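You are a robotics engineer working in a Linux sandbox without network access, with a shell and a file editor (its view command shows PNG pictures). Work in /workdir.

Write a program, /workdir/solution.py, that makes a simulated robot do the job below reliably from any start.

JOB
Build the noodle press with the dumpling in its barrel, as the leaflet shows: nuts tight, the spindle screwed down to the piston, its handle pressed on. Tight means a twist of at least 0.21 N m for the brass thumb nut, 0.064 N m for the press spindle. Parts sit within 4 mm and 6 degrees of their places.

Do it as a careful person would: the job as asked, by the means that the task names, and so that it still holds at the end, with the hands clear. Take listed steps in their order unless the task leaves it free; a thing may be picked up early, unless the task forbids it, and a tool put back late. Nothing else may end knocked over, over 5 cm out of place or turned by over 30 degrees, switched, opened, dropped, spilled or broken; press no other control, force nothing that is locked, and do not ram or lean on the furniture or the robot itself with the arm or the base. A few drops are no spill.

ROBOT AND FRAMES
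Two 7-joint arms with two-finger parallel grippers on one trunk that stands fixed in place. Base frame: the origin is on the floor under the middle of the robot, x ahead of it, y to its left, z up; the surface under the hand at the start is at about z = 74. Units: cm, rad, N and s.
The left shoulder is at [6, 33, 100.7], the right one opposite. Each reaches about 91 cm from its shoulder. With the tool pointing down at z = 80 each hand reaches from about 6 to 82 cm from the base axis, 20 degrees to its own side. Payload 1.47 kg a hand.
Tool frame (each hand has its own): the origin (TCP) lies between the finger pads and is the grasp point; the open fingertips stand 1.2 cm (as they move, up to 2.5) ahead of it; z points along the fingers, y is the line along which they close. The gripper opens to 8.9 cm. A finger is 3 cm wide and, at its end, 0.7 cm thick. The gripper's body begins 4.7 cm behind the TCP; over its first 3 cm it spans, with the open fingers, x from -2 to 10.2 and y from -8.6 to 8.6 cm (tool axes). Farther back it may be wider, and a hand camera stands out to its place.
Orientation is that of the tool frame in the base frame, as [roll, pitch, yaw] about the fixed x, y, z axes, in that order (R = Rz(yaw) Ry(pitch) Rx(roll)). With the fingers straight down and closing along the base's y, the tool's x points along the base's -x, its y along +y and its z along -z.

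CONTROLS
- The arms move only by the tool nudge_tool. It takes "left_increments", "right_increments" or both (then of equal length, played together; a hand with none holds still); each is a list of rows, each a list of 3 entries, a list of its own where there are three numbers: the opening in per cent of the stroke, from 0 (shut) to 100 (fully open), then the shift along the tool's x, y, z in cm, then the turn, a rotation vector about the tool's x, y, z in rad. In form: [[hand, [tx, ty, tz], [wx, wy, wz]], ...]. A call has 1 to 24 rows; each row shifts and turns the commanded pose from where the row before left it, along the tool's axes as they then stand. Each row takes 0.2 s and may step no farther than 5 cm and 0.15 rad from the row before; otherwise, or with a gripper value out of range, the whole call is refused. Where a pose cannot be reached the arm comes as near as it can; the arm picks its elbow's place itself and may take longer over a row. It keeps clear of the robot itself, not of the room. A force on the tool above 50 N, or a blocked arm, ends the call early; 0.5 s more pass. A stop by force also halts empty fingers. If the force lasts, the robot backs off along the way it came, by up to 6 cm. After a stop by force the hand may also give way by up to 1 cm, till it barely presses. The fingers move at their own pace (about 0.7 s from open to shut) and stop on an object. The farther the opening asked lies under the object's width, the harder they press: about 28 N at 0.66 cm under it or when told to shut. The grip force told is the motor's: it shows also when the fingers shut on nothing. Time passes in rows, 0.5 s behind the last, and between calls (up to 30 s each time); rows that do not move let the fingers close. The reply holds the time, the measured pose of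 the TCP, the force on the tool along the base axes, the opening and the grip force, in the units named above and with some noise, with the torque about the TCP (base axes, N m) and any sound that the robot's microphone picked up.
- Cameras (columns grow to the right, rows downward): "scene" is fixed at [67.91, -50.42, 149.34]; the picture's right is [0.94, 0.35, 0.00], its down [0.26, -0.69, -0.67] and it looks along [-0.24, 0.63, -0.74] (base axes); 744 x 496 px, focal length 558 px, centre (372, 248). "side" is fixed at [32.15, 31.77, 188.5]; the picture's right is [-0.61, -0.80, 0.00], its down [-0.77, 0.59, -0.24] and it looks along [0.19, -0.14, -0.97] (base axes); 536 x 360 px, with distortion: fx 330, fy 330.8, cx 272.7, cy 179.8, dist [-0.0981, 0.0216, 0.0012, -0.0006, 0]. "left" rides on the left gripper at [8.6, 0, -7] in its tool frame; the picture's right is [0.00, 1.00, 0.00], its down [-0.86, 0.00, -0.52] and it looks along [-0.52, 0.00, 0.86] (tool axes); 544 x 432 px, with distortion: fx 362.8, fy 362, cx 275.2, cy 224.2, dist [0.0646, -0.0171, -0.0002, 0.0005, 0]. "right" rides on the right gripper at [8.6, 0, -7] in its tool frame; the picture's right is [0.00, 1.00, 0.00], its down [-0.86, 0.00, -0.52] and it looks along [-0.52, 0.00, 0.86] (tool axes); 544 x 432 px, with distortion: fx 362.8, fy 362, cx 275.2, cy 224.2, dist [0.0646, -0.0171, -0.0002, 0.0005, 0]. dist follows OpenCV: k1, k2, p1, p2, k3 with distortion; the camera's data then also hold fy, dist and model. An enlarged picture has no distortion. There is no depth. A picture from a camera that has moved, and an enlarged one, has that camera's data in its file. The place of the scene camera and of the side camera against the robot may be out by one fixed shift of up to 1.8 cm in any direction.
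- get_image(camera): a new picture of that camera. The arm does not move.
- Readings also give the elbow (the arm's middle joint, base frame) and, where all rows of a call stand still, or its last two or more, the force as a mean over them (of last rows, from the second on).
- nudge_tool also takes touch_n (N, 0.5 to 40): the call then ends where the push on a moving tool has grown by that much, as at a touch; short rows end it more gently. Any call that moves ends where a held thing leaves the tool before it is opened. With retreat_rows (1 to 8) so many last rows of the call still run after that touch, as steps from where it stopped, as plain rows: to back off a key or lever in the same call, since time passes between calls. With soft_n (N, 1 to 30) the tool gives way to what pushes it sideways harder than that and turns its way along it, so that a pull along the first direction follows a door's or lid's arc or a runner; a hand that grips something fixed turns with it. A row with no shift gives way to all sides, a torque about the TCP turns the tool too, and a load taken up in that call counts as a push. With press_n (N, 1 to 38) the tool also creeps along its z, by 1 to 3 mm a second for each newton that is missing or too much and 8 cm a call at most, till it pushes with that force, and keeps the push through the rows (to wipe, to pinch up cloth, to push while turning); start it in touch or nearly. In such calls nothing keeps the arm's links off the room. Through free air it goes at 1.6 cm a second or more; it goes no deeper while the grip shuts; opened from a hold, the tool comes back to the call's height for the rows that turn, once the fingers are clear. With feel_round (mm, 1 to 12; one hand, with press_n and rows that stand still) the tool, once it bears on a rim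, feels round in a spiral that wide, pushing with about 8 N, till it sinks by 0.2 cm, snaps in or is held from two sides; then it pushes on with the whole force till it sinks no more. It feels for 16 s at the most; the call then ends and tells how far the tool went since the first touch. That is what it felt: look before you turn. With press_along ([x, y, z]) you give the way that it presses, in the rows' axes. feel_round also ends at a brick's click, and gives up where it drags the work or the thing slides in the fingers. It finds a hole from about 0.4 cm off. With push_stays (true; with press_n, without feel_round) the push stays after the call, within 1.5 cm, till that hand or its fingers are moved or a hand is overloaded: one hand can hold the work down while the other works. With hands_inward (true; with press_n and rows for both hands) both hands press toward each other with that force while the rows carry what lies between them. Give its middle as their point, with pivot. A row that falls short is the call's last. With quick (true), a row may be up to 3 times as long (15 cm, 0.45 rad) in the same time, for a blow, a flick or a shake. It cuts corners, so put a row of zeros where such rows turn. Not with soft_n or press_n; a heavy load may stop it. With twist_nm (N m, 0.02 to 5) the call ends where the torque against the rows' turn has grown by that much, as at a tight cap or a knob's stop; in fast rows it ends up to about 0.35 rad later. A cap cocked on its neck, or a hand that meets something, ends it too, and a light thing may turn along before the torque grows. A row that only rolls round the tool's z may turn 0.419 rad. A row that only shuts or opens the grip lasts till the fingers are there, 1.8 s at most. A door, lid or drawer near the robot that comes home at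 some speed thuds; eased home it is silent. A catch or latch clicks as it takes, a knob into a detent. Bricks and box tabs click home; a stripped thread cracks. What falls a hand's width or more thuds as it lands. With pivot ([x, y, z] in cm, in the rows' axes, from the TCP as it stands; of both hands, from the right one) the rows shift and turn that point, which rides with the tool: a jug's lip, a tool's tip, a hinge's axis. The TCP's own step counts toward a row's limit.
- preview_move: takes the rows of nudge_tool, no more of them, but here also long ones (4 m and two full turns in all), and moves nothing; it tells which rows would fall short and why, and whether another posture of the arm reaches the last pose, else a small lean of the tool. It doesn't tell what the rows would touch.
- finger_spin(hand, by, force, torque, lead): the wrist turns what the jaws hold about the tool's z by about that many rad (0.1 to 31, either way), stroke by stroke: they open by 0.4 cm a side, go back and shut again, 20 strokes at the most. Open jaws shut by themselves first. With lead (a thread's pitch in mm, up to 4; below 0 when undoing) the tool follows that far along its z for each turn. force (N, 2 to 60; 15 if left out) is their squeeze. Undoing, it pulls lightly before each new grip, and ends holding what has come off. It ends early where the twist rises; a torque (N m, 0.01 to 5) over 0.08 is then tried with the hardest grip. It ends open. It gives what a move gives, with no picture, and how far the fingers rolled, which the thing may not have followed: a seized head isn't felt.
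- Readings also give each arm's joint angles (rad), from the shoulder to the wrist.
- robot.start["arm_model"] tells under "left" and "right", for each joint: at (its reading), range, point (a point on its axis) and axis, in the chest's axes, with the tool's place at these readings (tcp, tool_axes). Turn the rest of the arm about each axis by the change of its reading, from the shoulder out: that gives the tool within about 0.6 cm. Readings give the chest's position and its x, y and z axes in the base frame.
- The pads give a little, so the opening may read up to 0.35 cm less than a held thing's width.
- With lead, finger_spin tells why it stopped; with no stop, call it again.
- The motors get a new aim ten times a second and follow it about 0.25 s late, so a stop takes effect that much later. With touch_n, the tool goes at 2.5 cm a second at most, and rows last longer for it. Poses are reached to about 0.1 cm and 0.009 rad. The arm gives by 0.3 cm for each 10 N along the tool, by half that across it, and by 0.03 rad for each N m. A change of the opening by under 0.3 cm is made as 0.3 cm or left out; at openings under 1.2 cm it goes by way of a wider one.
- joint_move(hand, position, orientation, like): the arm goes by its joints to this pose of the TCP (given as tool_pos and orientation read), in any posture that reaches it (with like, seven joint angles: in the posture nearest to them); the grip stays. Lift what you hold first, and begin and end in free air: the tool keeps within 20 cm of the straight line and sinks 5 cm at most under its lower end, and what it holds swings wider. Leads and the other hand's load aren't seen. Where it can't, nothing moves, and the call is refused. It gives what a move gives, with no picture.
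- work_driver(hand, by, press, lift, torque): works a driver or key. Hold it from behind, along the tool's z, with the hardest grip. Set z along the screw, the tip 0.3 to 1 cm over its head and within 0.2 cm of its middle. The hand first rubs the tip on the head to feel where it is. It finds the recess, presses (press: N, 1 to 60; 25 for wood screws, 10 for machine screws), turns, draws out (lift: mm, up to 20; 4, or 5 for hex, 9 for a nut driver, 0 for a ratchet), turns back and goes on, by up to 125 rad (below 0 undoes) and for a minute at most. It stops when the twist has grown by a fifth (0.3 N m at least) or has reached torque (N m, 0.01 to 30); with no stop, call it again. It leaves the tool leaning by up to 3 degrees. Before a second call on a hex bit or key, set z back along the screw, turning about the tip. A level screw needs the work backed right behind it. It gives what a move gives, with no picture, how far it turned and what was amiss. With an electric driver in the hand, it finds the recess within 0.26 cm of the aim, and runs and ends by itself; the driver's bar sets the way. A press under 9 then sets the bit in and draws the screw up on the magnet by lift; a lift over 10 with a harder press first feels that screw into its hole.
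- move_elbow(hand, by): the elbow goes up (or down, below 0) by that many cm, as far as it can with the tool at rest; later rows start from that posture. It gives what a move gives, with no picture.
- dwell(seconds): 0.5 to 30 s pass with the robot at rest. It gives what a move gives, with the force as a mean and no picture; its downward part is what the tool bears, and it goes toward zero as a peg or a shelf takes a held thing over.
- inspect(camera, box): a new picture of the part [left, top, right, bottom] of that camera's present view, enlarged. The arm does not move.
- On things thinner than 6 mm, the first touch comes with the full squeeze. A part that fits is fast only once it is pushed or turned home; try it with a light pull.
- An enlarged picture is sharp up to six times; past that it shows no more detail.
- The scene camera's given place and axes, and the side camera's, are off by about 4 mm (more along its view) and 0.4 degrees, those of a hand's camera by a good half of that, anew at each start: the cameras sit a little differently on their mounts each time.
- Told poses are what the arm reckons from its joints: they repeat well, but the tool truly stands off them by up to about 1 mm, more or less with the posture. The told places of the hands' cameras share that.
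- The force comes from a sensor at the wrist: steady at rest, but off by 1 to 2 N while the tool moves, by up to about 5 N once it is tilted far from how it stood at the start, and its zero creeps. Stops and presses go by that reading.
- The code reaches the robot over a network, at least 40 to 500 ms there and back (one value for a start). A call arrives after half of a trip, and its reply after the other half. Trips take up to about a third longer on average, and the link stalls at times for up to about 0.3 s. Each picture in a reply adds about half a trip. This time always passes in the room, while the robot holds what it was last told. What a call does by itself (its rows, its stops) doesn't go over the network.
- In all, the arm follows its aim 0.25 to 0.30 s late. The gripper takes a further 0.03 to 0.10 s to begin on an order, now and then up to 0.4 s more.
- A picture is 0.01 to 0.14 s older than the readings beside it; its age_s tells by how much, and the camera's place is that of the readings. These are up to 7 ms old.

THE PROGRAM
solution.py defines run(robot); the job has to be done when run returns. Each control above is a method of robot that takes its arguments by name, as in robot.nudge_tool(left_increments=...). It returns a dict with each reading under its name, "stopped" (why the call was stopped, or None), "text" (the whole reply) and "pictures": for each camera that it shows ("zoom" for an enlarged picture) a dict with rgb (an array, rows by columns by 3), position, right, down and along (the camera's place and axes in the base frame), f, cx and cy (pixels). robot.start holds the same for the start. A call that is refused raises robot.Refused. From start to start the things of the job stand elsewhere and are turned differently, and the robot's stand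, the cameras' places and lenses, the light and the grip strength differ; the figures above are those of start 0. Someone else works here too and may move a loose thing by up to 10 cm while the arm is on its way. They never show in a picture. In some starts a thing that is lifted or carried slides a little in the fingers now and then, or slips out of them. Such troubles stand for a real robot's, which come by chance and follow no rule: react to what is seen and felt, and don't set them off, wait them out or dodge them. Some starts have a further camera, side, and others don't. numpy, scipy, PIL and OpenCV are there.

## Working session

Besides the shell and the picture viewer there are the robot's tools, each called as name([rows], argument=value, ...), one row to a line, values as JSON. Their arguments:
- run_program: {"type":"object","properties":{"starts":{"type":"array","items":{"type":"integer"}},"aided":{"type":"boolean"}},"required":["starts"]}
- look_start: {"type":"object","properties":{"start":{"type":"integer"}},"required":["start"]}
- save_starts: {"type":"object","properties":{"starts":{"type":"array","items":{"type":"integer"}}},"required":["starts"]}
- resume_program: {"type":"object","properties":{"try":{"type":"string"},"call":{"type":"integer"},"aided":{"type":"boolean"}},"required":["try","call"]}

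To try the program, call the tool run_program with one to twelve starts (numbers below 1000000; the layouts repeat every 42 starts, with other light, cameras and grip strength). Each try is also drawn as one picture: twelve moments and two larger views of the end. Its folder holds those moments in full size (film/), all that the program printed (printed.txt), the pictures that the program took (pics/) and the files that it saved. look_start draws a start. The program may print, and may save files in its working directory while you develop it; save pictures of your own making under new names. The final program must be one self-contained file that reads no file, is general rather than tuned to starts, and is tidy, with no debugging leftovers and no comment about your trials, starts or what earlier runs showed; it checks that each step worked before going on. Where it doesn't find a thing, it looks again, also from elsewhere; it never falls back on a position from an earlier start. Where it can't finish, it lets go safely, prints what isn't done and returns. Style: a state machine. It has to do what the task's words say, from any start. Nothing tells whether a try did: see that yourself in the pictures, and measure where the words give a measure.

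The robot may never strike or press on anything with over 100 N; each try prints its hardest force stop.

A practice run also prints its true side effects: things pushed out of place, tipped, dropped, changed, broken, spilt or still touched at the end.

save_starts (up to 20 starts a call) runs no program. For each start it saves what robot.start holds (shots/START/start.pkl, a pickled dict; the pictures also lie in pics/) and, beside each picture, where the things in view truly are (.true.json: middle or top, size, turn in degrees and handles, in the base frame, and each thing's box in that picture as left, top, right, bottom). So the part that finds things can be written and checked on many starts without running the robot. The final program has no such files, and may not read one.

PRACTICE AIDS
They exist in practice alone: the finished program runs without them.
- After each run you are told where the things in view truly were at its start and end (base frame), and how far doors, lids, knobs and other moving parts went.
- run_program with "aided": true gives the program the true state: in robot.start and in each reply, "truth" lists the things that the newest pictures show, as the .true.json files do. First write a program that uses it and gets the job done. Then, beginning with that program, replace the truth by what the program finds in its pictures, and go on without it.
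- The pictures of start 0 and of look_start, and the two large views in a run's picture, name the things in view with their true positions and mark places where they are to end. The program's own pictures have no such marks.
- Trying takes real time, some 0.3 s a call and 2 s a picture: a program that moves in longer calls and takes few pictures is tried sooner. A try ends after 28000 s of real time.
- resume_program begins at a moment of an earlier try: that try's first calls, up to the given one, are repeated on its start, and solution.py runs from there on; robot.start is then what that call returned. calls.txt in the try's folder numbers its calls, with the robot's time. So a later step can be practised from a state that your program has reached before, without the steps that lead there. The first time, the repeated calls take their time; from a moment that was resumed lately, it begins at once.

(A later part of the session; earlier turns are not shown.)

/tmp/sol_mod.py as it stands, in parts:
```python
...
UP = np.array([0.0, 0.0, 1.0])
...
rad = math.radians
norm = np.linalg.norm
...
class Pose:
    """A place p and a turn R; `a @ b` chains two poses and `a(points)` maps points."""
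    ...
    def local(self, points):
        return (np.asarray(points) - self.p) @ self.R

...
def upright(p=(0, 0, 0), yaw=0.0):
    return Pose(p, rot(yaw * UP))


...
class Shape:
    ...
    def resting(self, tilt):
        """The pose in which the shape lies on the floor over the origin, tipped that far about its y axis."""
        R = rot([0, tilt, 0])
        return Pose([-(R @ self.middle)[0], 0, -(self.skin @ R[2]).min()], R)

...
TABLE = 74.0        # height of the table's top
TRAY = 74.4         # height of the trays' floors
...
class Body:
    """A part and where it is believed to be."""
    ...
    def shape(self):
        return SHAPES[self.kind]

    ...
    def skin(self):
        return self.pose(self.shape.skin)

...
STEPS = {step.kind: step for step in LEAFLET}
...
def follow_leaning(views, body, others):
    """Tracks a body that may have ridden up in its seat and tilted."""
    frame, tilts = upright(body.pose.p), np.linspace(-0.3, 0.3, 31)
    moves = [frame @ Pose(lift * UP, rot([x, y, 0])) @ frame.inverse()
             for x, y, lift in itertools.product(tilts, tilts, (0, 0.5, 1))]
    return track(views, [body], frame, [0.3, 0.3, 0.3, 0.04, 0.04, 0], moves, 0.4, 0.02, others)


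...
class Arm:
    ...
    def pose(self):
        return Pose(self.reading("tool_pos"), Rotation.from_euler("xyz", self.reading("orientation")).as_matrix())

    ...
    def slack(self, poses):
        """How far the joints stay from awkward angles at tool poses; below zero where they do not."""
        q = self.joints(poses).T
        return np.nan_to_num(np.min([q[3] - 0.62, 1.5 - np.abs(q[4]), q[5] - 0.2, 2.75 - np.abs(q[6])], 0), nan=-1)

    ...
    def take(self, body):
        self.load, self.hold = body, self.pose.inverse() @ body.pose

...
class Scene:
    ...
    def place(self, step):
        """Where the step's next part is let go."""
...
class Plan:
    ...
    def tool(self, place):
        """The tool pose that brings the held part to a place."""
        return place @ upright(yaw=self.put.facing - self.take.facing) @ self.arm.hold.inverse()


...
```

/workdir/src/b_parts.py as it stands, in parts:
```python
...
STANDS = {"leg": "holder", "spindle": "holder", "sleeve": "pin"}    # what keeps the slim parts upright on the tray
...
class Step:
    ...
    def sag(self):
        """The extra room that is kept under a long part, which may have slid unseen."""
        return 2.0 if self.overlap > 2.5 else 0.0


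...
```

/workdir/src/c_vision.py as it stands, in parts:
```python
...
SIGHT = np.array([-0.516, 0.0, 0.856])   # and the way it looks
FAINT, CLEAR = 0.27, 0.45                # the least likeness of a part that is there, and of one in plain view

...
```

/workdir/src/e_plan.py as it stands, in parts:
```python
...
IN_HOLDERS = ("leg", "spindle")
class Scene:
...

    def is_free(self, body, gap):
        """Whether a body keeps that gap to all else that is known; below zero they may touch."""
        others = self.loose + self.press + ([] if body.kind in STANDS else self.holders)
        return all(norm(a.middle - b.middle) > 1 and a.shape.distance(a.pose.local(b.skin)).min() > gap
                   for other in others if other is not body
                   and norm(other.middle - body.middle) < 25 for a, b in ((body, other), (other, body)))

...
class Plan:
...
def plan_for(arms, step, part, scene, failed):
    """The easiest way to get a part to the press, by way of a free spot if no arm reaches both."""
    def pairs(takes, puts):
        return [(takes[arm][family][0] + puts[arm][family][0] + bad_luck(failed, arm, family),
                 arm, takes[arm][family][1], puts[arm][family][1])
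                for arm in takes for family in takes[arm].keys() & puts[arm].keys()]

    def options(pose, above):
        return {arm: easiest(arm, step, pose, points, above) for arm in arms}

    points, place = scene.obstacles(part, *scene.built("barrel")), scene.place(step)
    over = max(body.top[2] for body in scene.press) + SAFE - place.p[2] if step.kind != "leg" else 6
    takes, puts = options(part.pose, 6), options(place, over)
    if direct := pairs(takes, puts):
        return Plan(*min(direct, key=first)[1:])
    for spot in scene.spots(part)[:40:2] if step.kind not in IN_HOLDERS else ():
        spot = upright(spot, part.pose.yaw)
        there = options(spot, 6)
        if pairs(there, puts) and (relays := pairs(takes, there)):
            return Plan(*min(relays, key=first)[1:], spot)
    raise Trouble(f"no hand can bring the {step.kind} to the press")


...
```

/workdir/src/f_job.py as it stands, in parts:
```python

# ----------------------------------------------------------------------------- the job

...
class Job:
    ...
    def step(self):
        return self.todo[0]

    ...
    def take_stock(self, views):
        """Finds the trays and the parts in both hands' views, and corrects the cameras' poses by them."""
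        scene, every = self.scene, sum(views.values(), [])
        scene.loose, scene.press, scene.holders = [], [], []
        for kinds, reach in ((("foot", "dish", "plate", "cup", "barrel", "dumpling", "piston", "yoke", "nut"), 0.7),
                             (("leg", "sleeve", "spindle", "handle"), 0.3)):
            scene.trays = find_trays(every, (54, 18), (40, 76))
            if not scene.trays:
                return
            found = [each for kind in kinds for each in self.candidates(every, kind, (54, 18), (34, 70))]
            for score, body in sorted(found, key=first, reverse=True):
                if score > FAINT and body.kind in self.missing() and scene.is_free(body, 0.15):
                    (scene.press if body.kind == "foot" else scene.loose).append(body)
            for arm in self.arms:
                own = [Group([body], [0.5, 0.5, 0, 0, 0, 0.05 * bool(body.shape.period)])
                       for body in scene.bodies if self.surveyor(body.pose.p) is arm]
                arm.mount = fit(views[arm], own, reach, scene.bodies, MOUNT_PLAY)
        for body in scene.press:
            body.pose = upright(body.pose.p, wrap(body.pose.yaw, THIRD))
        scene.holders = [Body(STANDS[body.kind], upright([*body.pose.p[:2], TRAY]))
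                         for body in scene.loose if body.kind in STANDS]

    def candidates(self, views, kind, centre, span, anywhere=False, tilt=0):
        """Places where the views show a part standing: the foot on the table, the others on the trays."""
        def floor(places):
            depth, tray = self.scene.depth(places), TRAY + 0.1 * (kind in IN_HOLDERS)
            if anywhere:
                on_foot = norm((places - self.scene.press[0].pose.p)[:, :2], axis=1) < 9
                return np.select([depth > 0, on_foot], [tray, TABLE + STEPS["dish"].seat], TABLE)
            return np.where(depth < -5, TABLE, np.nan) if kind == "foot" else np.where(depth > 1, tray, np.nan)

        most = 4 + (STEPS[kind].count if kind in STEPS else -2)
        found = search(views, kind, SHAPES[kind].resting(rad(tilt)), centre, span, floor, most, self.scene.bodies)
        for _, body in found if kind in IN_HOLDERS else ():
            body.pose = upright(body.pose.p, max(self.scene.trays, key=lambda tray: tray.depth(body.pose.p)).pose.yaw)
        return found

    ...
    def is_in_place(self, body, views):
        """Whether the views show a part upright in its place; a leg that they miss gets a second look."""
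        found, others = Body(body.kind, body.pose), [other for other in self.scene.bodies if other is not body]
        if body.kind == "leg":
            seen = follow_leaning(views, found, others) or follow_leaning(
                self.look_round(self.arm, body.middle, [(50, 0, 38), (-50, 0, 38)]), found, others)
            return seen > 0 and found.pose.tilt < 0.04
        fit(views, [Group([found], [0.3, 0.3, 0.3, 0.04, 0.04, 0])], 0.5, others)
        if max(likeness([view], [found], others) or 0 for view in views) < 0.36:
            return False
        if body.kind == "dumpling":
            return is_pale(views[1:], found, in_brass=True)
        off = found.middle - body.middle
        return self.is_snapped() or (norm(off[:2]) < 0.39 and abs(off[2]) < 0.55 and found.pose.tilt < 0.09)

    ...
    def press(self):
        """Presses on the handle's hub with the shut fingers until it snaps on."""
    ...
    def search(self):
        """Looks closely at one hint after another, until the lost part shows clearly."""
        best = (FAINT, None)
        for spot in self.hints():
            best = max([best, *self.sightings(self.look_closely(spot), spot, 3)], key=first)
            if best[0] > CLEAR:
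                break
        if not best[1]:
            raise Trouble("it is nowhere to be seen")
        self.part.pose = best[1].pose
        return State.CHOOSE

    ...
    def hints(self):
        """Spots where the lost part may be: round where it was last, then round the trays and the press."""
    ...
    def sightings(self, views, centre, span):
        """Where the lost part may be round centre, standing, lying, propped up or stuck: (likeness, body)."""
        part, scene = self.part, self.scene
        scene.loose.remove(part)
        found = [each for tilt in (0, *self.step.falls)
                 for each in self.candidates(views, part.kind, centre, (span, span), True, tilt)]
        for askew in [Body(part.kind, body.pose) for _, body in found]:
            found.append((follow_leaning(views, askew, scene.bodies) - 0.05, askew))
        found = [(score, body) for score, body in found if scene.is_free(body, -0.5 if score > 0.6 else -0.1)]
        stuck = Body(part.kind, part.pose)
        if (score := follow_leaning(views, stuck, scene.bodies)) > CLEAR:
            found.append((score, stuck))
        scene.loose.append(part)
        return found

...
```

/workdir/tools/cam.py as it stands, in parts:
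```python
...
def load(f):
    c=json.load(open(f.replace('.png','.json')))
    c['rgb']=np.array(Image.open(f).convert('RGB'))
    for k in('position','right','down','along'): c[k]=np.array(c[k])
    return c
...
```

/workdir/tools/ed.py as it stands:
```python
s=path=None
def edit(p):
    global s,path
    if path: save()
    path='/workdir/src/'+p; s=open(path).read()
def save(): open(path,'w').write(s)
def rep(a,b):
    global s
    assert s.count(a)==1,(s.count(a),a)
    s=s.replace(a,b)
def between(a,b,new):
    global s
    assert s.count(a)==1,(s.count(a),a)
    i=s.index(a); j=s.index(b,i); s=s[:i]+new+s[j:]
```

```bash
cd /workdir && cat > /tmp/e2.py <<'E'
from ed import *
edit('e_plan.py')
rep('''    def is_free(self, body, gap):''','''    def floor(self, places):
        """The height at which a part comes to lie that falls on places; not a number on the leaflet."""
        on_leaflet = np.max([tray.pose.local(places)[:, 0] - tray.half[0] for tray in self.trays], 0) > 1.5
        on_foot = norm((places - self.press[0].pose.p)[:, :2], axis=1) < 9
        return np.select([self.depth(places) > 0, on_foot, on_leaflet], [TRAY, TABLE + STEPS["dish"].seat, np.nan], TABLE)

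    def sunk(self, body):
        """How far a body seems to reach into the trays or the table."""
        return max((np.where(self.depth(body.skin) > 1, TRAY, TABLE) - body.skin[:, 2]).max(), 0)

    def is_free(self, body, gap):''')
edit('f_job.py')
between('''    def candidates(self, views''','''    # ------''','''    def candidates(self, views, kind):
        """Places where the views show a part standing: the foot on the table, the others on the trays."""
        def floor(places):
            depth, tray = self.scene.depth(places), TRAY + 0.1 * (kind in IN_HOLDERS)
            return np.where(depth < -5, TABLE, np.nan) if kind == "foot" else np.where(depth > 1, tray, np.nan)

        most = 2 if kind == "foot" else 4 + STEPS[kind].count
        found = search(views, kind, Pose(), (54, 18), (34, 70), floor, most, self.scene.bodies)
        for _, body in found if kind in IN_HOLDERS else ():
            body.pose = upright(body.pose.p, max(self.scene.trays, key=lambda tray: tray.depth(body.pose.p)).pose.yaw)
        return found

''')
rep('self.candidates(every, kind, (54, 18), (34, 70))','self.candidates(every, kind)')
between('''        found = [each for tilt in (0, *self.step.falls)''','''        stuck = Body''','''        found = [each for tilt in (0, *self.step.falls) for each in search(
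            views, part.kind, part.shape.resting(rad(tilt)), centre, (span, span), scene.floor, 5, scene.bodies)]
        for askew in [Body(part.kind, body.pose) for _, body in found]:
            score = follow_leaning(views, askew, scene.bodies) and follow_leaning(views, askew, scene.bodies)
            found.append((score - 0.05 - max(scene.sunk(askew) - 0.1, 0), askew))
        found = [(score - 0.05 * body.is_toppled, body) for score, body in found
                 if scene.is_free(body, -0.5 if score > 0.6 else -0.1)]
''')
save()
E
PYTHONPATH=tools:$PYTHONPATH python3 /tmp/e2.py; OMP_NUM_THREADS=1 PYTHONPATH=tools:$PYTHONPATH python3 tools/close_eval.py true 2>&1 | sed -e 's/  */ /g' -e 's/\[ /[/g' -e 's/ \]/]/g'
```

```text
051_start0:131 plate ([53.5, 64.9, 74.8], 0) 4s | 0.92 [51.6 64.9 74.8] t0 lo74.40 | 0.29 [52.6 65.5 74.8] t0 lo74.40 | 0.27 [50.5 64.5 74.8] t0 lo74.40
051_start0:352 piston ([54.2, -8.5, 77.0], 0) 5s | 0.82 [54.1 -8.5 77.] t0 lo74.40 | 0.38 [54.3 -8.1 77.2] t10 lo74.23 | 0.33 [52.8 -7.9 76.1] t111 lo74.40
051_start1:137 plate ([47.9, 47.1, 74.8], 0) 4s | 0.92 [46.1 47.1 74.8] t0 lo74.40 | 0.30 [47.1 47.7 74.8] t0 lo74.40 | 0.24 [44.9 46.6 74.8] t0 lo74.40
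051_start1:231 dumpling ([56.6, 10.0, 85.3], 0) 2s | 0.86 [56.5 10.1 84.9] t1 lo83.18 | 0.00 [54.7 10.9 77.1] t0 lo75.40 | -0.05 [54.8 10.9 77.5] t90 lo75.40
051_start1:243 dumpling ([56.6, 10.0, 85.3], 0) 2s | 0.83 [56.5 10.1 84.8] t0 lo83.05 | 0.00 [55.3 10.6 77.1] t0 lo75.40 | -0.05 [55.4 10.6 77.5] t90 lo75.40
051_start1:255 dumpling ([56.6, 10.0, 85.3], 0) 2s | 0.85 [56.5 10. 84.9] t0 lo83.22 | 0.00 [55. 10.8 77.1] t0 lo75.40 | 0.00 [57.2 11.4 77.1] t0 lo75.40
051_start1:267 dumpling ([56.6, 10.0, 85.3], 0) 2s | 0.81 [56.4 10.1 84.7] t0 lo83.01 | 0.00 [55.4 10.5 77.1] t0 lo75.40 | -0.05 [54.7 10.7 77.5] t90 lo75.40
051_start1:296 piston ([46.7, -12.9, 77.0], 0) 5s | 0.79 [46.7 -13. 77.] t0 lo74.40 | 0.33 [45.6 -12.3 76.1] t111 lo74.40 | 0.23 [47.5 -11.7 77.] t0 lo74.40
051_start1:407 yoke ([62.4, 50.5, 75.4], 0) 3s | 0.82 [60.6 50.5 75.4] t0 lo74.40 | 0.19 [59.2 52.9 75.4] t0 lo74.40 | 0.19 [57.8 50.5 75.4] t0 lo74.40
051_start1:469 nut ([43.3, -14.1, 75.1], 0) 4s | 0.81 [43.2 -14.2 75.1] t0 lo74.40 | 0.38 [43.2 -14.2 75.1] t180 lo74.40 | 0.35 [43.1 -14.6 75.5] t60 lo74.21
051_start1:600 handle None 3s | 0.58 [64.5 27.9 75.6] t0 lo74.40 | 0.11 [65.8 29.5 75.6] t0 lo74.40 | 0.10 [65.2 25.8 75.6] t0 lo74.40
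051_start2:47 dish ([53.0, 42.0, 75.2], 0) 3s | 0.87 [53.1 42.1 75.2] t0 lo74.40 | 0.47 [54. 42.9 76.8] t7 lo75.40 | 0.29 [53.9 43.1 75.2] t0 lo74.40
051_start2:70 dish ([53.1, 41.7, 75.2], 0) 3s | 0.88 [53.2 41.8 75.2] t0 lo74.40 | 0.30 [54. 42.7 75.2] t0 lo74.40 | 0.25 [55. 41.6 75.2] t0 lo74.40
051_start3:50 dish ([53.1, 36.3, 75.8], 9) 3s | 0.79 [53. 36.1 75.8] t8 lo74.38 | 0.33 [52.2 37.2 74.8] t0 lo74.00
051_start3:222 dumpling ([44.5, 5.5, 76.7], 49) 3s | 0.10 [44.1 10.3 76.1] t0 lo74.40 | 0.00 [46.1 9.9 76.1] t0 lo74.40 | 0.00 [48.1 10.3 76.1] t0 lo74.40
051_start3:280 dumpling ([44.5, 5.5, 76.7], 49) 3s | 0.63 [44.4 5.4 76.6] t88 lo74.56 | 0.63 [44.5 5.3 76.7] t3 lo74.98 | 0.06 [43.8 4.2 76.5] t90 lo74.40
051_start3:421 yoke ([64.6, 39.1, 76.5], 11) 4s | 0.74 [62.7 39. 76.7] t11 lo74.61 | 0.17 [60.9 41.9 75.4] t0 lo74.40
051_start4:47 dish ([41.4, 45.8, 75.2], 0) 3s | 0.90 [41.3 45.9 75.3] t0 lo74.46 | 0.32 [41.7 47. 75.2] t0 lo74.40 | 0.28 [40.1 46.4 75.2] t0 lo74.40
051_start5:138 plate ([41.5, 54.9, 75.3], 5) 4s | 0.82 [39.9 53.8 75.4] t4 lo74.47 | 0.69 [39.9 53.5 74.8] t0 lo74.40 | 0.30 [40.4 54.5 74.8] t0 lo74.40
051_start5:222 cup ([59.0, 26.6, 83.6], 16) 6s | 0.66 [58.9 26.5 83.9] t15 lo81.98 | 0.40 [61.2 24.2 78.6] t109 lo75.40 | 0.30 [59.5 29. 78.2] t155 lo75.83
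051_start6:51 dish ([48.4, 22.4, 76.1], 6) 3s | 0.85 [48.3 22.4 76.2] t6 lo74.94 | 0.40 [49.2 22.9 76.3] t18 lo74.21 | 0.19 [48.3 23.9 75.2] t0 lo74.40
051_start6:176 cup ([53.4, 23.5, 76.3], 14) 10s | 0.79 [53.3 23.5 76.3] t15 lo74.40 | 0.75 [53.3 23.5 75.6] t180 lo74.40 | 0.66 [53.1 23.6 75.6] t0 lo74.40
051_start6:196 cup ([53.4, 23.5, 76.3], 14) 9s | 0.89 [53.3 23.4 75.7] t170 lo74.04 | 0.79 [53.4 23.5 76.3] t14 lo74.39 | 0.76 [53.3 23.5 75.6] t180 lo74.40
051_start6:221 cup ([53.4, 23.5, 76.3], 14) 9s | 0.88 [53.3 23.4 75.8] t170 lo74.07 | 0.80 [53.4 23.5 76.3] t14 lo74.44 | 0.75 [53.3 23.5 75.6] t180 lo74.40
051_start6:241 cup ([53.4, 23.6, 76.3], 13) 9s | 0.89 [53.3 23.5 75.9] t168 lo74.16 | 0.79 [53.3 23.6 76.3] t14 lo74.40 | 0.76 [53.3 23.6 75.6] t180 lo74.40
051_start7:50 dish ([39.9, 23.8, 75.7], 12) 3s | 0.83 [39.9 23.7 75.8] t12 lo74.04 | -0.25 [40.9 24.2 75.9] t27 lo73.23
051_start7:181 cup ([40.5, 31.1, 76.2], 20) 9s | 0.79 [40.5 31.1 76.2] t20 lo74.10 | 0.70 [40.5 31.1 75.9] t162 lo73.89 | 0.61 [40.4 30.6 75.2] t180 lo74.00
051_start7:246 dumpling ([39.4, -20.2, 76.1], 0) 5s | 0.95 [39.4 -20.1 76.1] t0 lo74.40 | 0.62 [39.6 -20.1 76.5] t90 lo74.40 | 0.60 [39.6 -20.1 76.4] t81 lo74.25
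051_start8:198 dumpling ([43.9, -28.0, 76.1], 0) 4s | 0.92 [43.9 -28. 76.1] t0 lo74.40 | 0.75 [44.1 -28. 76.3] t15 lo74.31 | 0.62 [44.1 -28. 76.5] t90 lo74.40
051_start8:223 dumpling ([48.8, -5.5, 76.1], 180) 4s | 0.95 [48.7 -5.5 76.1] t0 lo74.40 | 0.68 [49. -5.5 76.5] t90 lo74.40 | 0.36 [48.7 -5.5 76.1] t102 lo73.95
051_start8:268 piston ([49.3, -18.3, 77.0], 0) 4s | 0.82 [49.3 -18.3 77.] t0 lo74.40 | 0.29 [49.5 -17.9 77.1] t11 lo74.18 | 0.27 [48.3 -17.5 76.1] t111 lo74.40
051_start8:580 nut ([42.2, -10.9, 75.1], 0) 4s | 0.13 [40.1 -8.4 75.1] t0 lo74.40 | 0.09 [39.8 -12.3 75.7] t90 lo74.40 | 0.06 [39.9 -9.4 75.7] t90 lo74.40
051_start8:661 nut ([42.2, -10.9, 75.1], 0) 4s | 0.13 [40. -8.7 75.1] t0 lo74.40 | 0.08 [39.8 -12.1 75.7] t90 lo74.40 | 0.06 [40. -12.9 75.1] t0 lo74.40
051_start8:716 nut None 3s | 0.74 [47. -2.1 75.1] t0 lo74.40 | 0.70 [47. -2.3 75.1] t180 lo74.40 | 0.23 [47.1 -2.7 75.7] t90 lo74.40
051_start9:50 dish ([38.0, 26.9, 76.5], 26) 3s | 0.82 [38.1 27. 76.5] t26 lo73.94
051_start9:220 dish ([38.0, 26.9, 76.5], 26) 3s | 0.82 [38.1 27. 76.5] t26 lo73.92
051_start9:327 plate ([39.2, 52.3, 74.8], 0) 4s | 0.91 [37.5 52.3 74.8] t0 lo74.40 | 0.33 [38.4 52.8 74.8] t0 lo74.40 | 0.29 [36.6 52.7 74.8] t0 lo74.40
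```

```bash
cd /workdir && cat > /tmp/e3.py <<'E'
from ed import *
edit('f_job.py')
between('''        part, scene = self.part, self.scene
        scene.loose.remove(part)
        found = [each for tilt''','''        stuck = Body''','''        part, scene, found = self.part, self.scene, []
        scene.loose.remove(part)
        for rest in (part.shape.resting(rad(tilt)) for tilt in (0, *self.step.falls)):
            for flat, body in search(views, part.kind, rest, centre, (span, span), scene.floor, 5, scene.bodies):
                askew = Body(part.kind, body.pose)
                propped = follow_leaning(views, askew, scene.bodies) and follow_leaning(views, askew, scene.bodies)
                doubt = 0.05 * body.is_toppled + (propped > flat) * max(scene.sunk(askew) - 0.1, 0)
                score, body = max((flat, body), (propped - 0.05, askew), key=first)
                if scene.is_free(body, -0.5 if score > 0.6 else -0.1):
                    found.append((score - doubt, body))
''')
rep('''        best = (FAINT, None)
        for spot in self.hints():''','''        best = (LIKELY, None)
        for spot in self.hints():''')
rep('''for view in views) < 0.36:''','''for view in views) < LIKELY:''')
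edit('c_vision.py')
rep('''FAINT, CLEAR = 0.27, 0.45                # the least likeness of a part that is there, and of one in plain view''',
'''FAINT, LIKELY, CLEAR = 0.27, 0.36, 0.45  # the likeness of a part that may be there, that is, and that is in plain view''')
save()
E
PYTHONPATH=tools:$PYTHONPATH python3 /tmp/e3.py; OMP_NUM_THREADS=1 PYTHONPATH=tools:$PYTHONPATH python3 tools/close_eval.py true 2>&1 | sed -e 's/  */ /g' -e 's/\[ /[/g' -e 's/ \]/]/g' | grep -v "start1:2[3-6]" | cut -c1-130;  OMP_NUM_THREADS=1 PYTHONPATH=tools:$PYTHONPATH timeout 400 python3 tools/close_eval.py false 2>&1 | sed -e 's/  */ /g' -e 's/\[ /[/g' -e 's/ \]/]/g' > /tmp/false.txt; wc -l /tmp/false.txt; awk -F'|' '{split($2,a," "); if (a[1]>0.3) print}' /tmp/false.txt
```

```text
051_start0:131 plate ([53.5, 64.9, 74.8], 0) 4s | 0.92 [51.6 64.9 74.8] t0 lo74.40 | 0.20 [49.5 66.4 74.8] t0 lo74.40 | -1.19 [51.
051_start0:352 piston ([54.2, -8.5, 77.0], 0) 5s | 0.82 [54.1 -8.5 77.] t0 lo74.40 | 0.38 [54.3 -8.1 77.2] t10 lo74.23 | 0.33 [52.
051_start1:137 plate ([47.9, 47.1, 74.8], 0) 4s | 0.92 [46.1 47.1 74.8] t0 lo74.40 | 0.22 [43.9 48.5 74.8] t0 lo74.40 | 0.08 [46.6
051_start1:296 piston ([46.7, -12.9, 77.0], 0) 5s | 0.79 [46.7 -13. 77.] t0 lo74.40 | 0.33 [45.6 -12.3 76.1] t111 lo74.40 | 0.20 [
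051_start1:407 yoke ([62.4, 50.5, 75.4], 0) 3s | 0.82 [60.6 50.5 75.4] t0 lo74.40 | 0.19 [59.2 52.9 75.4] t0 lo74.40 | 0.19 [57.8 
051_start1:469 nut ([43.3, -14.1, 75.1], 0) 4s | 0.81 [43.2 -14.2 75.1] t0 lo74.40 | 0.38 [43.2 -14.2 75.1] t180 lo74.40 | 0.35 [4
051_start1:600 handle None 3s | 0.58 [64.5 27.9 75.6] t0 lo74.40 | 0.11 [65.8 29.5 75.6] t0 lo74.40 | 0.10 [65.2 25.8 75.6] t0 lo7
051_start2:47 dish ([53.0, 42.0, 75.2], 0) 3s | 0.87 [53.1 42.1 75.2] t0 lo74.40 | 0.47 [54. 42.9 76.8] t7 lo75.40 | -0.59 [53.7 4
051_start2:70 dish ([53.1, 41.7, 75.2], 0) 3s | 0.88 [53.2 41.8 75.2] t0 lo74.40 | -0.48 [53.1 42.9 75.6] t19 lo73.46 | -0.56 [53.
051_start3:50 dish ([53.1, 36.3, 75.8], 9) 3s | 0.79 [53. 36.1 75.8] t8 lo74.38
051_start3:222 dumpling ([44.5, 5.5, 76.7], 49) 3s | 0.10 [44.1 10.3 76.1] t0 lo74.40 | 0.00 [48.1 10.3 76.1] t0 lo74.40 | -0.05 [
051_start3:280 dumpling ([44.5, 5.5, 76.7], 49) 3s | 0.63 [44.4 5.4 76.6] t88 lo74.56 | 0.63 [44.5 5.3 76.7] t3 lo74.98 | 0.06 [43
051_start3:421 yoke ([64.6, 39.1, 76.5], 11) 3s | 0.74 [62.7 39. 76.7] t11 lo74.61 | 0.17 [60.9 41.9 75.4] t0 lo74.40
051_start4:47 dish ([41.4, 45.8, 75.2], 0) 3s | 0.90 [41.3 45.9 75.3] t0 lo74.46 | -0.22 [41.6 46.6 75.3] t14 lo73.46 | -0.31 [42.
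051_start5:138 plate ([41.5, 54.9, 75.3], 5) 4s | 0.82 [39.9 53.8 75.4] t4 lo74.47 | 0.24 [39.3 52.4 74.8] t0 lo74.40 | -1.20 [39.
051_start5:222 cup ([59.0, 26.6, 83.6], 16) 7s | 0.66 [58.9 26.5 83.9] t15 lo81.98 | 0.40 [61.2 24.2 78.6] t109 lo75.40 | 0.30 [59
051_start6:51 dish ([48.4, 22.4, 76.1], 6) 3s | 0.85 [48.3 22.4 76.2] t6 lo74.94 | 0.40 [49.2 22.9 76.3] t18 lo74.21 | -0.66 [48.4
051_start6:176 cup ([53.4, 23.5, 76.3], 14) 9s | 0.79 [53.3 23.5 76.3] t15 lo74.40 | 0.56 [53.3 23.4 75.8] t169 lo74.09 | 0.34 [54
051_start6:196 cup ([53.4, 23.5, 76.3], 14) 9s | 0.89 [53.3 23.4 75.7] t170 lo74.04 | 0.79 [53.4 23.5 76.3] t14 lo74.39 | 0.34 [54
051_start6:221 cup ([53.4, 23.5, 76.3], 14) 9s | 0.88 [53.3 23.4 75.8] t170 lo74.07 | 0.80 [53.4 23.5 76.3] t14 lo74.44 | 0.35 [53
051_start6:241 cup ([53.4, 23.6, 76.3], 13) 9s | 0.89 [53.3 23.5 75.9] t168 lo74.16 | 0.79 [53.3 23.6 76.3] t14 lo74.40 | 0.31 [53
051_start7:50 dish ([39.9, 23.8, 75.7], 12) 3s | 0.83 [39.9 23.7 75.8] t12 lo74.04 | -0.25 [40.9 24.2 75.9] t27 lo73.23
051_start7:181 cup ([40.5, 31.1, 76.2], 20) 8s | 0.79 [40.5 31.1 76.2] t20 lo74.10 | 0.70 [40.5 31.1 75.9] t162 lo73.89 | 0.57 [40
051_start7:246 dumpling ([39.4, -20.2, 76.1], 0) 4s | 0.95 [39.4 -20.1 76.1] t0 lo74.40 | 0.60 [39.6 -20.1 76.4] t81 lo74.25 | 0.6
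051_start8:198 dumpling ([43.9, -28.0, 76.1], 0) 4s | 0.92 [43.9 -28. 76.1] t0 lo74.40 | 0.75 [44.1 -28. 76.3] t15 lo74.31 | 0.47 
051_start8:223 dumpling ([48.8, -5.5, 76.1], 180) 4s | 0.95 [48.7 -5.5 76.1] t0 lo74.40 | 0.39 [48.8 -5.5 76.2] t82 lo73.98 | 0.36
051_start8:268 piston ([49.3, -18.3, 77.0], 0) 5s | 0.82 [49.3 -18.3 77.] t0 lo74.40 | 0.29 [49.5 -17.9 77.1] t11 lo74.18 | 0.24 [
051_start8:580 nut ([42.2, -10.9, 75.1], 0) 4s | 0.13 [40.1 -8.4 75.1] t0 lo74.40 | 0.09 [39.8 -12.3 75.7] t90 lo74.40 | 0.06 [39.
051_start8:661 nut ([42.2, -10.9, 75.1], 0) 4s | 0.13 [40. -8.7 75.1] t0 lo74.40 | 0.08 [39.8 -12.1 75.7] t90 lo74.40 | 0.06 [40. 
051_start8:716 nut None 3s | 0.70 [47. -2.3 75.1] t180 lo74.40 | 0.58 [47. -2.2 74.8] t1 lo74.11 | 0.23 [47.1 -2.7 75.7] t90 lo74.
051_start9:50 dish ([38.0, 26.9, 76.5], 26) 3s | 0.82 [38.1 27. 76.5] t26 lo73.94
051_start9:220 dish ([38.0, 26.9, 76.5], 26) 2s | 0.82 [38.1 27. 76.5] t26 lo73.92
051_start9:327 plate ([39.2, 52.3, 74.8], 0) 4s | 0.91 [37.5 52.3 74.8] t0 lo74.40
64 /tmp/false.txt
050_start84:430 nut None 4s | 0.49 [52.6 14.1 75.3] t90 lo74.00
051_start0:219 dumpling None 4s | 0.33 [73. 41.9 76.6] t9 lo74.76
051_start1:600 handle None 3s | 0.58 [64.5 27.9 75.6] t0 lo74.40
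051_start2:225 cup None 8s | 0.72 [62.1 16.9 76.6] t0 lo75.40
051_start3:217 dumpling None 4s | 0.33 [73.6 41. 76.8] t10 lo74.87
051_start8:716 nut None 3s | 0.70 [47. -2.3 75.1] t180 lo74.40
```

```bash
cd /workdir && sed -i 's/(propped > flat) \* max(scene.sunk(askew) - 0.1, 0)/(propped > flat) * np.clip(scene.sunk(askew) - 0.1, 0, 0.2)/' src/f_job.py && python3 - <<'E'
import re
p='/workdir/src/e_plan.py'; s=open(p).read()
s=s.replace("return max((np.where(self.depth(body.skin) > 1, TRAY, TABLE) - body.skin[:, 2]).max(), 0)","return (np.where(self.depth(body.skin) > 1, TRAY, TABLE) - body.skin[:, 2]).max()")
open(p,'w').write(s)
E
cat tools/plan42.py | head -40; python3 tools/build.py
```

```text
import sys; sys.path.insert(0,'/workdir/tools')
from vis import *
class FakeRobot:
    class Refused(Exception): pass
    def __init__(s,n): s.start=pickle.load(open(f'/workdir/shots/{n}/start.pkl','rb'))
def setup(n):
    B=world(n); link=Link(FakeRobot(n)); link.reply=dict(link.reply); arms=[Arm(link,h) for h in('left','right')]
    sc=Scene(); sc.press=[b for b in B if b.kind=='foot']; sc.loose=[b for b in B if b.kind!='foot']
    f=sc.press[0].pose; f.R=rot(wrap(f.yaw,THIRD)*UP)
    legs=sorted([b for b in B if b.kind=='leg'],key=lambda b:b.pose.p[1]); ty=wrap(heading(legs[2].pose.p-legs[0].pose.p)-math.pi/2)
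    for dy in (-31.4,32.5):
        P=upright([*(f.p[:2]),0],ty)@Pose([-1.4,dy,0]); sc.trays.append(Tray(P(np.array([[-16.9,-19.5,0],[16.9,-19.5,0],[16.9,19.5,0],[-16.9,19.5,0]]))[:,:2]))
    sc.holders=[Body('holder',upright([*b.pose.p[:2],TRAY])) for b in B if b.kind in('leg','spindle','sleeve')]
    return link,arms,sc
def put(arm,pose,w=None):
    r=arm.link.reply; r[arm.hand+'_tool_pos']=pose.p; r[arm.hand+'_orientation']=Rotation.from_matrix(pose.R).as_euler('xyz')
    if w is not None: r[arm.hand+'_width']=w
    if arm.load: arm.load.pose=pose@arm.hold
def go(arm,goal,sc):
    t=time.time(); a=arm.pose; way=route(arm,goal,sc); put(arm,goal)
    return f"{sum(norm(p.p-q.p) for p,q in zip([a]+way,way)):.0f}cm/{time.time()-t:.1f}s"
if __name__=='__main__':
  for n in map(int,sys.argv[1:]):
    link,arms,sc=setup(n); print('== start',n,sc.press[0].pose.p,{k:sum(b.kind==k for b in sc.loose) for k in STEPS if sum(b.kind==k for b in sc.loose)!=STEPS[k].count})
    for a in arms: put(a,a.parking)
    for step in LEAFLET:
      for k in range(step.count):
        try:
          part=min([b for b in sc.loose if b.kind==step.kind],key=lambda b:norm(b.pose.p-sc.press[0].pose.p))
          while 1:
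            t=time.time(); pl=plan_for(arms,step,part,sc,[]); t=time.time()-t; a=pl.arm; place=pl.spot or sc.place(step)
            o=arms[a is arms[0]]; r0=go(o,o.parking,sc)
            put(a,a.pose,step.opening); r1=go(a,pl.take.near(part.pose)+4*UP,sc); put(a,part.pose@pl.take.pose,step.width); a.take(part)
            pts=sc.obstacles(part); g1=clearance(pts,a.pose,step.opening); s1=a.slack([a.pose])[0]; f1=math.degrees(a.turn(a.pose)); lo=lowest(a.pose,step.width)-TRAY
            put(a,a.pose+3.5*UP); r2=go(a,pl.tool(place)+((0 if pl.spot else step.entry)+2.5)*UP,sc); put(a,pl.tool(place))
            print(f"{step.kind:9s}{a.hand:6s}lean {pl.take.lean:3d} turn {f1:5.0f} {math.degrees(a.turn(a.pose)):5.0f} gap {g1:.1f} {clearance(pts,a.pose,step.opening):.1f} slack {s1:.2f} {a.slack([a.pose])[0]:.2f} low {lo:.2f} plan {t:.1f}s {r0} {r1} {r2}", 'RELAY %s'%place.p.round() if pl.spot else '')
            a.load=None; put(a,pl.put.near(place),step.opening)
            if not pl.spot: break
          if step.thread:
            a,run=plan_strokes(arms,step,part.pose,sc.obstacles(part)); print('   strokes',a.hand,run[0].lean,len(run))
1940 lines
```

```bash
cd /workdir && sed -i 's/step.entry)+2.5)\*UP/step.entry)+3.5+step.sag)*UP/' tools/plan42.py && (OMP_NUM_THREADS=1 python3 tools/plan42.py $(seq 0 2 41) > /tmp/p0.txt 2>&1 & OMP_NUM_THREADS=1 python3 tools/plan42.py $(seq 1 2 41) > /tmp/p1.txt 2>&1; wait); cat /tmp/p0.txt /tmp/p1.txt | grep -v "lean\|strokes" | grep -v "^== start" | head -20; cat /tmp/p0.txt /tmp/p1.txt | grep -c "lean"; grep -h RELAY /tmp/p?.txt | cut -c1-60 | awk '{print $1}' | sort | uniq -c
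```

```text
!!! sleeve the left hand finds no free way
!!! sleeve the left hand finds no free way
!!! sleeve the left hand finds no free way
758
      8 barrel
```

```bash
cd /workdir && cat /tmp/p0.txt /tmp/p1.txt | grep -B3 -A2 '!!!\|^== start' | grep -B4 -A2 '!!!' | cut -c1-200; cat /tmp/p0.txt /tmp/p1.txt | awk '/^== start/{s=$3} /!!!/{print s}'; tail -8 tools/plan42.py
```

```text
--
barrel   left  lean   0 turn   -14   -47 gap 2.6 1.1 slack 0.59 0.80 low 3.20 plan 0.3s 68cm/0.0s 67cm/0.1s 46cm/0.1s 
dumpling left  lean   0 turn    38    13 gap 3.0 0.5 slack 0.28 0.88 low 1.80 plan 0.2s 0cm/0.0s 55cm/0.0s 57cm/0.2s 
piston   left  lean   0 turn    -1    13 gap 2.9 0.4 slack 0.61 0.89 low 3.10 plan 0.2s 0cm/0.0s 44cm/0.0s 51cm/0.2s 
!!! sleeve the left hand finds no free way
sleeve   left  lean   0 turn   -10    -8 gap 3.0 1.4 slack 0.43 0.83 low 6.00 plan 0.2s 0cm/0.0s 71cm/0.0s 47cm/0.1s 
sleeve   left  lean  15 turn    -6    21 gap 3.0 1.4 slack 0.59 0.50 low 6.00 plan 0.2s 0cm/0.0s 43cm/0.0s 39cm/0.0s 
--
--
barrel   left  lean   0 turn    -9   -39 gap 2.6 1.1 slack 0.62 0.69 low 3.20 plan 0.3s 60cm/0.0s 77cm/0.2s 42cm/0.1s 
dumpling right lean  30 turn   -76    25 gap 1.9 0.6 slack 0.54 0.43 low 1.80 plan 0.2s 60cm/0.0s 38cm/0.0s 56cm/0.2s 
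piston   right lean  25 turn   -71    10 gap 3.0 0.4 slack 0.51 0.48 low 3.10 plan 0.2s 0cm/0.0s 40cm/0.0s 50cm/0.2s 
!!! sleeve the left hand finds no free way
sleeve   right lean  30 turn   -61    19 gap 3.0 1.4 slack 0.58 0.41 low 6.00 plan 0.2s 0cm/0.0s 53cm/0.0s 46cm/0.1s 
sleeve   right lean  15 turn    51    -3 gap 3.0 1.4 slack 0.53 0.64 low 6.00 plan 0.2s 0cm/0.0s 43cm/0.0s 38cm/0.0s 
--
--
barrel   left  lean   0 turn    -9   -39 gap 2.6 1.1 slack 0.62 0.69 low 3.20 plan 0.3s 60cm/0.0s 77cm/0.2s 42cm/0.1s 
dumpling right lean  30 turn   -76    25 gap 1.9 0.6 slack 0.54 0.43 low 1.80 plan 0.2s 60cm/0.0s 38cm/0.0s 56cm/0.2s 
piston   right lean  25 turn   -71    10 gap 3.0 0.4 slack 0.51 0.48 low 3.10 plan 0.2s 0cm/0.0s 40cm/0.0s 50cm/0.2s 
!!! sleeve the left hand finds no free way
sleeve   right lean  30 turn   -61    19 gap 3.0 1.4 slack 0.58 0.41 low 6.00 plan 0.2s 0cm/0.0s 53cm/0.0s 46cm/0.1s 
sleeve   right lean  15 turn    51    -3 gap 3.0 1.4 slack 0.53 0.64 low 6.00 plan 0.2s 0cm/0.0s 43cm/0.0s 38cm/0.0s 
18
34
25
            a,run=plan_strokes(arms,step,part.pose,sc.obstacles(part)); print('   strokes',a.hand,run[0].lean,len(run))
            part.pose=part.pose+(step.thread.home-step.seat)*UP
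        except Trouble as e:
          print('!!!',step.kind,e); 
          for a in arms: a.load=None; put(a,a.parking)
          part.pose=sc.place(step)
        if step.kind=='dumpling': part.pose=part.pose+-4.6*UP
        sc.loose.remove(part); sc.press.append(part)
```

```bash
cd /workdir && cat > /tmp/dbg.py <<'E'
import sys; sys.argv=['x']; sys.path.insert(0,'/workdir/tools')
exec(open('/workdir/tools/plan42.py').read().replace("if __name__=='__main__':\n  for n in map(int,sys.argv[1:]):","if 1:\n  for n in (18,34):").replace("print('!!!',step.kind,e); ","print('!!!',step.kind,e); import traceback; print(traceback.format_exc()[:900]); print(a.pose.p,a.load and a.load.pose.p,pl.take.lean, sc.place(step).p, (pl.tool(place)+((0 if pl.spot else step.entry)+3.5+step.sag)*UP).p if a.load else 0, a.slack([pl.tool(place)+(step.entry+h)*UP for h in (0,2,3.5,5.5,7)]) if a.load else 0)").replace('print(f"{step.kind:9s}','0 and print(f"{step.kind:9s}'))
E
python3 /tmp/dbg.py 2>&1 | grep -v strokes | cut -c1-220
```

```text
== start 18 [61.2 20.  74. ] {}
!!! sleeve the left hand finds no free way
Traceback (most recent call last):
  File "<string>", line 35, in <module>
  File "<string>", line 20, in go
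  File "/tmp/sol_mod.py", line 1095, in route
    raise NoWay(f"the {arm.hand} hand finds no free way")
sol_mod.NoWay: the left hand finds no free way

[62.7    1.5   86.399] [62.7  1.5 77.9] 0 [68.4 20.  84. ] [ 68.4    20.    109.399] [ 0.305  0.181  0.048 -1.    -1.   ]
== start 34 [66.2 10.  74. ] {}
!!! sleeve the left hand finds no free way
Traceback (most recent call last):
  File "<string>", line 35, in <module>
  File "<string>", line 20, in go
  File "/tmp/sol_mod.py", line 1095, in route
    raise NoWay(f"the {arm.hand} hand finds no free way")
sol_mod.NoWay: the left hand finds no free way

[67.476 -8.371 86.702] [67.7 -8.5 77.9] 15 [73.4 10.  84. ] [ 73.15   10.067 109.702] [ 0.312  0.202  0.089 -1.    -1.   ]
```

```bash
cd /workdir && cat > /tmp/e4.py <<'E'
from ed import *
edit('e_plan.py')
rep('takes, puts = options(part.pose, 6), options(place, over)','takes, puts = options(part.pose, 6 + step.sag), options(place, over + step.sag)')
save()
E
PYTHONPATH=tools:$PYTHONPATH python3 /tmp/e4.py; cp /tmp/p0.txt /tmp/p0a.txt; cp /tmp/p1.txt /tmp/p1a.txt; (OMP_NUM_THREADS=1 python3 tools/plan42.py $(seq 0 2 41) > /tmp/p0.txt 2>&1 & sleep 2; OMP_NUM_THREADS=1 python3 tools/plan42.py $(seq 1 2 41) > /tmp/p1.txt 2>&1; wait); cat /tmp/p0.txt /tmp/p1.txt | awk '/^== start/{s=$3} /!!!|Error/{print s,$0}'; grep -h RELAY /tmp/p?.txt | awk '{print $1}' | sort | uniq -c; for f in a ""; do cat /tmp/p0$f.txt /tmp/p1$f.txt | grep -E "^(leg|sleeve|spindle|barrel) " | awk '{print $1,$4}' | sort | uniq -c | tr '\n' ';'; echo; done
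```

```text
23 !!! barrel the right hand finds no free way
     12 barrel
      3 barrel -15;     31 barrel 0;     13 barrel 15;     49 leg 0;     61 leg 15;     14 leg 30;      2 leg 40;     94 sleeve 0;     27 sleeve 15;      2 sleeve 30;      4 spindle 0;     22 spindle 15;     13 spindle 30;      3 spindle 40;
      7 barrel -15;     33 barrel 0;     10 barrel 15;     49 leg 0;     59 leg 15;     16 leg 30;      2 leg 40;     89 sleeve 0;     33 sleeve 15;      4 sleeve 30;      4 spindle 0;     22 spindle 15;     13 spindle 30;      3 spindle 40;
```

```bash
cd /workdir && grep -h "jump" runs/0[345]*/log.txt | grep ALIGN | sed -e 's/\[ */[/' -e 's/  */ /g' | awk '{z=$5; gsub(/\]/,"",z); if (z<-0.4) print $2, z}' | sort | uniq -c | tr '\n' ';'; echo; grep -c GAUGE runs/0[345]*/log.txt | grep -v ":0"
```

```text
      2 leg -0.01;
runs/032_start12/log.txt:2
runs/034_start16/log.txt:1
runs/041_start38/log.txt:1
runs/051_start4/log.txt:4
```

```bash
cd /workdir && grep "jump" runs/0*/log.txt | sed -e 's/\[ */[/' -e 's/  */ /g' | grep -v "REACH\|SEARCH\|FIND" | cut -c6-120 | head -50; for r in 032_start12 034_start16 041_start38; do echo $r; grep -A6 "^GAUGE" runs/$r/log.txt | grep -v get_i | cut -c1-100 | head -8; done
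```

```text
051_start3/log.txt: jump sleeve [-0.12 -0.14 -2.47] in ALIGN (call 388)
051_start4/log.txt: jump leg [-1.36 -0.62 -0.01] in ALIGN (call 88)
051_start4/log.txt: jump leg [-1.25 -0.58 0. ] in ALIGN (call 114)
051_start4/log.txt: jump leg [-1.17 -0.61 -0.01] in ALIGN (call 140)
051_start4/log.txt: jump leg [-1.17 -0.5 0. ] in ALIGN (call 166)
051_start5/log.txt: jump foot [0.7 0.88 -0. ] in ALIGN (call 148)
051_start5/log.txt: jump foot [0.74 0.55 -0. ] in ALIGN (call 171)
032_start12
GAUGE leg call 75 t 184 
   #76 [185.8] L nudge 3  p[58.27 18.21 97.08] f[-0.2 -0.2 -1.5] t[ 0.04 -0.03  0.01] w0.79 g28.2 q[
   #77 [191.5] L nudge 24 {'touch_n': 5} p[58.33 18.22 94.34] f[ 0.1 -0.4 -2. ] t[0.05 0.01 0.01] w0
   #78 [194.8] L nudge 24 {'touch_n': 5} p[58.37 18.19 93.48] f[-0.2 -0.4 -0.4] t[ 0.04 -0.11  0.02]
   #79 [196.1] L nudge 2  p[58.27 18.23 98.57] f[-0.2 -0.4 -2.1] t[ 0.05 -0.04  0.02] w0.76 g27.8 q[
ALIGN leg call 79 t 196 
   #80 [197.8] L nudge 4  p[54.19 15.11 98.91] f[-0.1 -0.2 -1.9] t[ 0.02 -0.01  0.  ] w0.76 g27.2 q[
--
034_start16
GAUGE leg call 61 t 139 
   #62 [140.6] L nudge 3  p[66.1  23.16 97.1 ] f[-0.4  0.1 -0.9] t[-0.01 -0.04  0.  ] w0.81 g28.0 q[
   #63 [146.1] L nudge 24 {'touch_n': 5} p[66.13 23.19 94.29] f[-0.2  0.1 -1.1] t[-0.02 -0.02 -0.01]
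   #64 [148.7] L nudge 24 {'touch_n': 5} p[66.1  23.16 93.82] f[0.  0.1 0.4] t[-0.03 -0.13 -0.01] w0
   #65 [149.8] L nudge 2  p[66.06 23.19 98.99] f[ 0.   0.  -1.2] t[ 0.   -0.01 -0.02] w0.81 g28.1 q[
ALIGN leg call 65 t 150 
   #66 [151.2] L nudge 3  p[67.64 22.78 99.12] f[-0.5  0.3 -1.5] t[-0.05 -0.07 -0.01] w0.81 g27.6 q[
041_start38
GAUGE leg call 120 t 272 
   #121 [273.3] R nudge 3  p[60.03 17.05 97.08] f[ 0.7  0.3 -2.1] t[-0.03  0.1   0.02] w0.76 g27.5 q
   #122 [278.8] R nudge 24 {'touch_n': 5} p[59.98 17.07 94.32] f[ 0.7  0.3 -2.2] t[-0.04  0.1   0.01
   #123 [282.1] R nudge 24 {'touch_n': 5} p[60.   17.11 93.38] f[ 1.   0.4 -0.3] t[0.01 0.05 0.02] w
   #124 [283.2] R nudge 2  p[59.99 17.03 98.57] f[ 0.8  0.4 -2.3] t[-0.04  0.11  0.03] w0.76 g27.6 q
ALIGN leg call 124 t 283 
   #125 [284.8] R nudge 4  p[ 57.45  18.55 101.69] f[ 0.6  0.2 -2.2] t[-0.03  0.09  0.01] w0.76 g28.
```

```bash
cd /workdir && cat > /tmp/slides.py <<'E'
import re,glob,collections
H=dict(dish=1.7,leg=19.9,plate=.8,cup=2.38,barrel=6.18,dumpling=3.4,piston=5.15,sleeve=9.48,yoke=1.95,nut=1.38,spindle=8.5,handle=2.47)
for f in sorted(glob.glob('runs/0[345]*/log.txt')):
    L=open(f).read().split('\n'); st=None; out=[]
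    for i,l in enumerate(L):
        m=re.match(r'([A-Z_]+) (\w+) call (\d+)',l)
        if m: st,kind,call=m.groups()
        if st=='SEAT' and l.strip().startswith('gap'):
            g=float(l.split()[1])
            if g>0.8: out.append(f'{kind} gap {g}')
        if st=='ALIGN' and 'TRUE' in l and i+1<len(L) and f'track {kind} ' in L[i+1]:
            z=float(re.findall(r'\[([\d.]+), [\d.]+\]$',l)[0]); d=re.search(r'd\[(.*?)\].*-> \[(.*?)\]',L[i+1]); b=float(d.group(2).split()[2])-float(d.group(1).split()[2])
            if b-z>0.6 and b-z<6 and kind not in('plate','dish','nut'): out.append(f'{kind} {b-z:.1f}')
    if out: print(f[5:-8],sorted(set(out)))
E
python3 /tmp/slides.py
```

```text
032_start12 ['leg 1.5', 'leg 1.7', 'sleeve 1.5']
032_start15 ['yoke 0.7']
032_start2 ['barrel 0.8']
034_start16 ['leg 1.9']
041_start29 ['barrel 0.7']
041_start38 ['leg 1.4', 'leg 1.5']
051_start3 ['sleeve 2.7', 'yoke 4.4']
051_start4 ['leg 3.2']
051_start5 ['cup 0.6', 'cup 0.7']
051_start7 ['sleeve 3.2']
```

```bash
cd /workdir && cat > /tmp/e5.py <<'E'
from ed import *
edit('b_parts.py')
rep('''        """The extra room that is kept under a long part, which may have slid unseen."""
        return 2.0 if self.overlap > 2.5 else 0.0''','''        """The extra room that is kept under a slim part, which may have slid unseen."""
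        return 2.0 if self.kind in STANDS else 0.0''')
save()
E
PYTHONPATH=tools:$PYTHONPATH python3 /tmp/e5.py; (OMP_NUM_THREADS=1 python3 tools/plan42.py $(seq 0 2 41) > /tmp/p0.txt 2>&1 & sleep 2; OMP_NUM_THREADS=1 python3 tools/plan42.py $(seq 1 2 41) > /tmp/p1.txt 2>&1; wait); cat /tmp/p0.txt /tmp/p1.txt | awk '/^== start/{s=$3} /!!!|Error/{print s,$0}'; grep -h RELAY /tmp/p?.txt | awk '{print $1}' | sort | uniq -c; python3 tools/build.py
```

```text
      8 barrel
1940 lines
```

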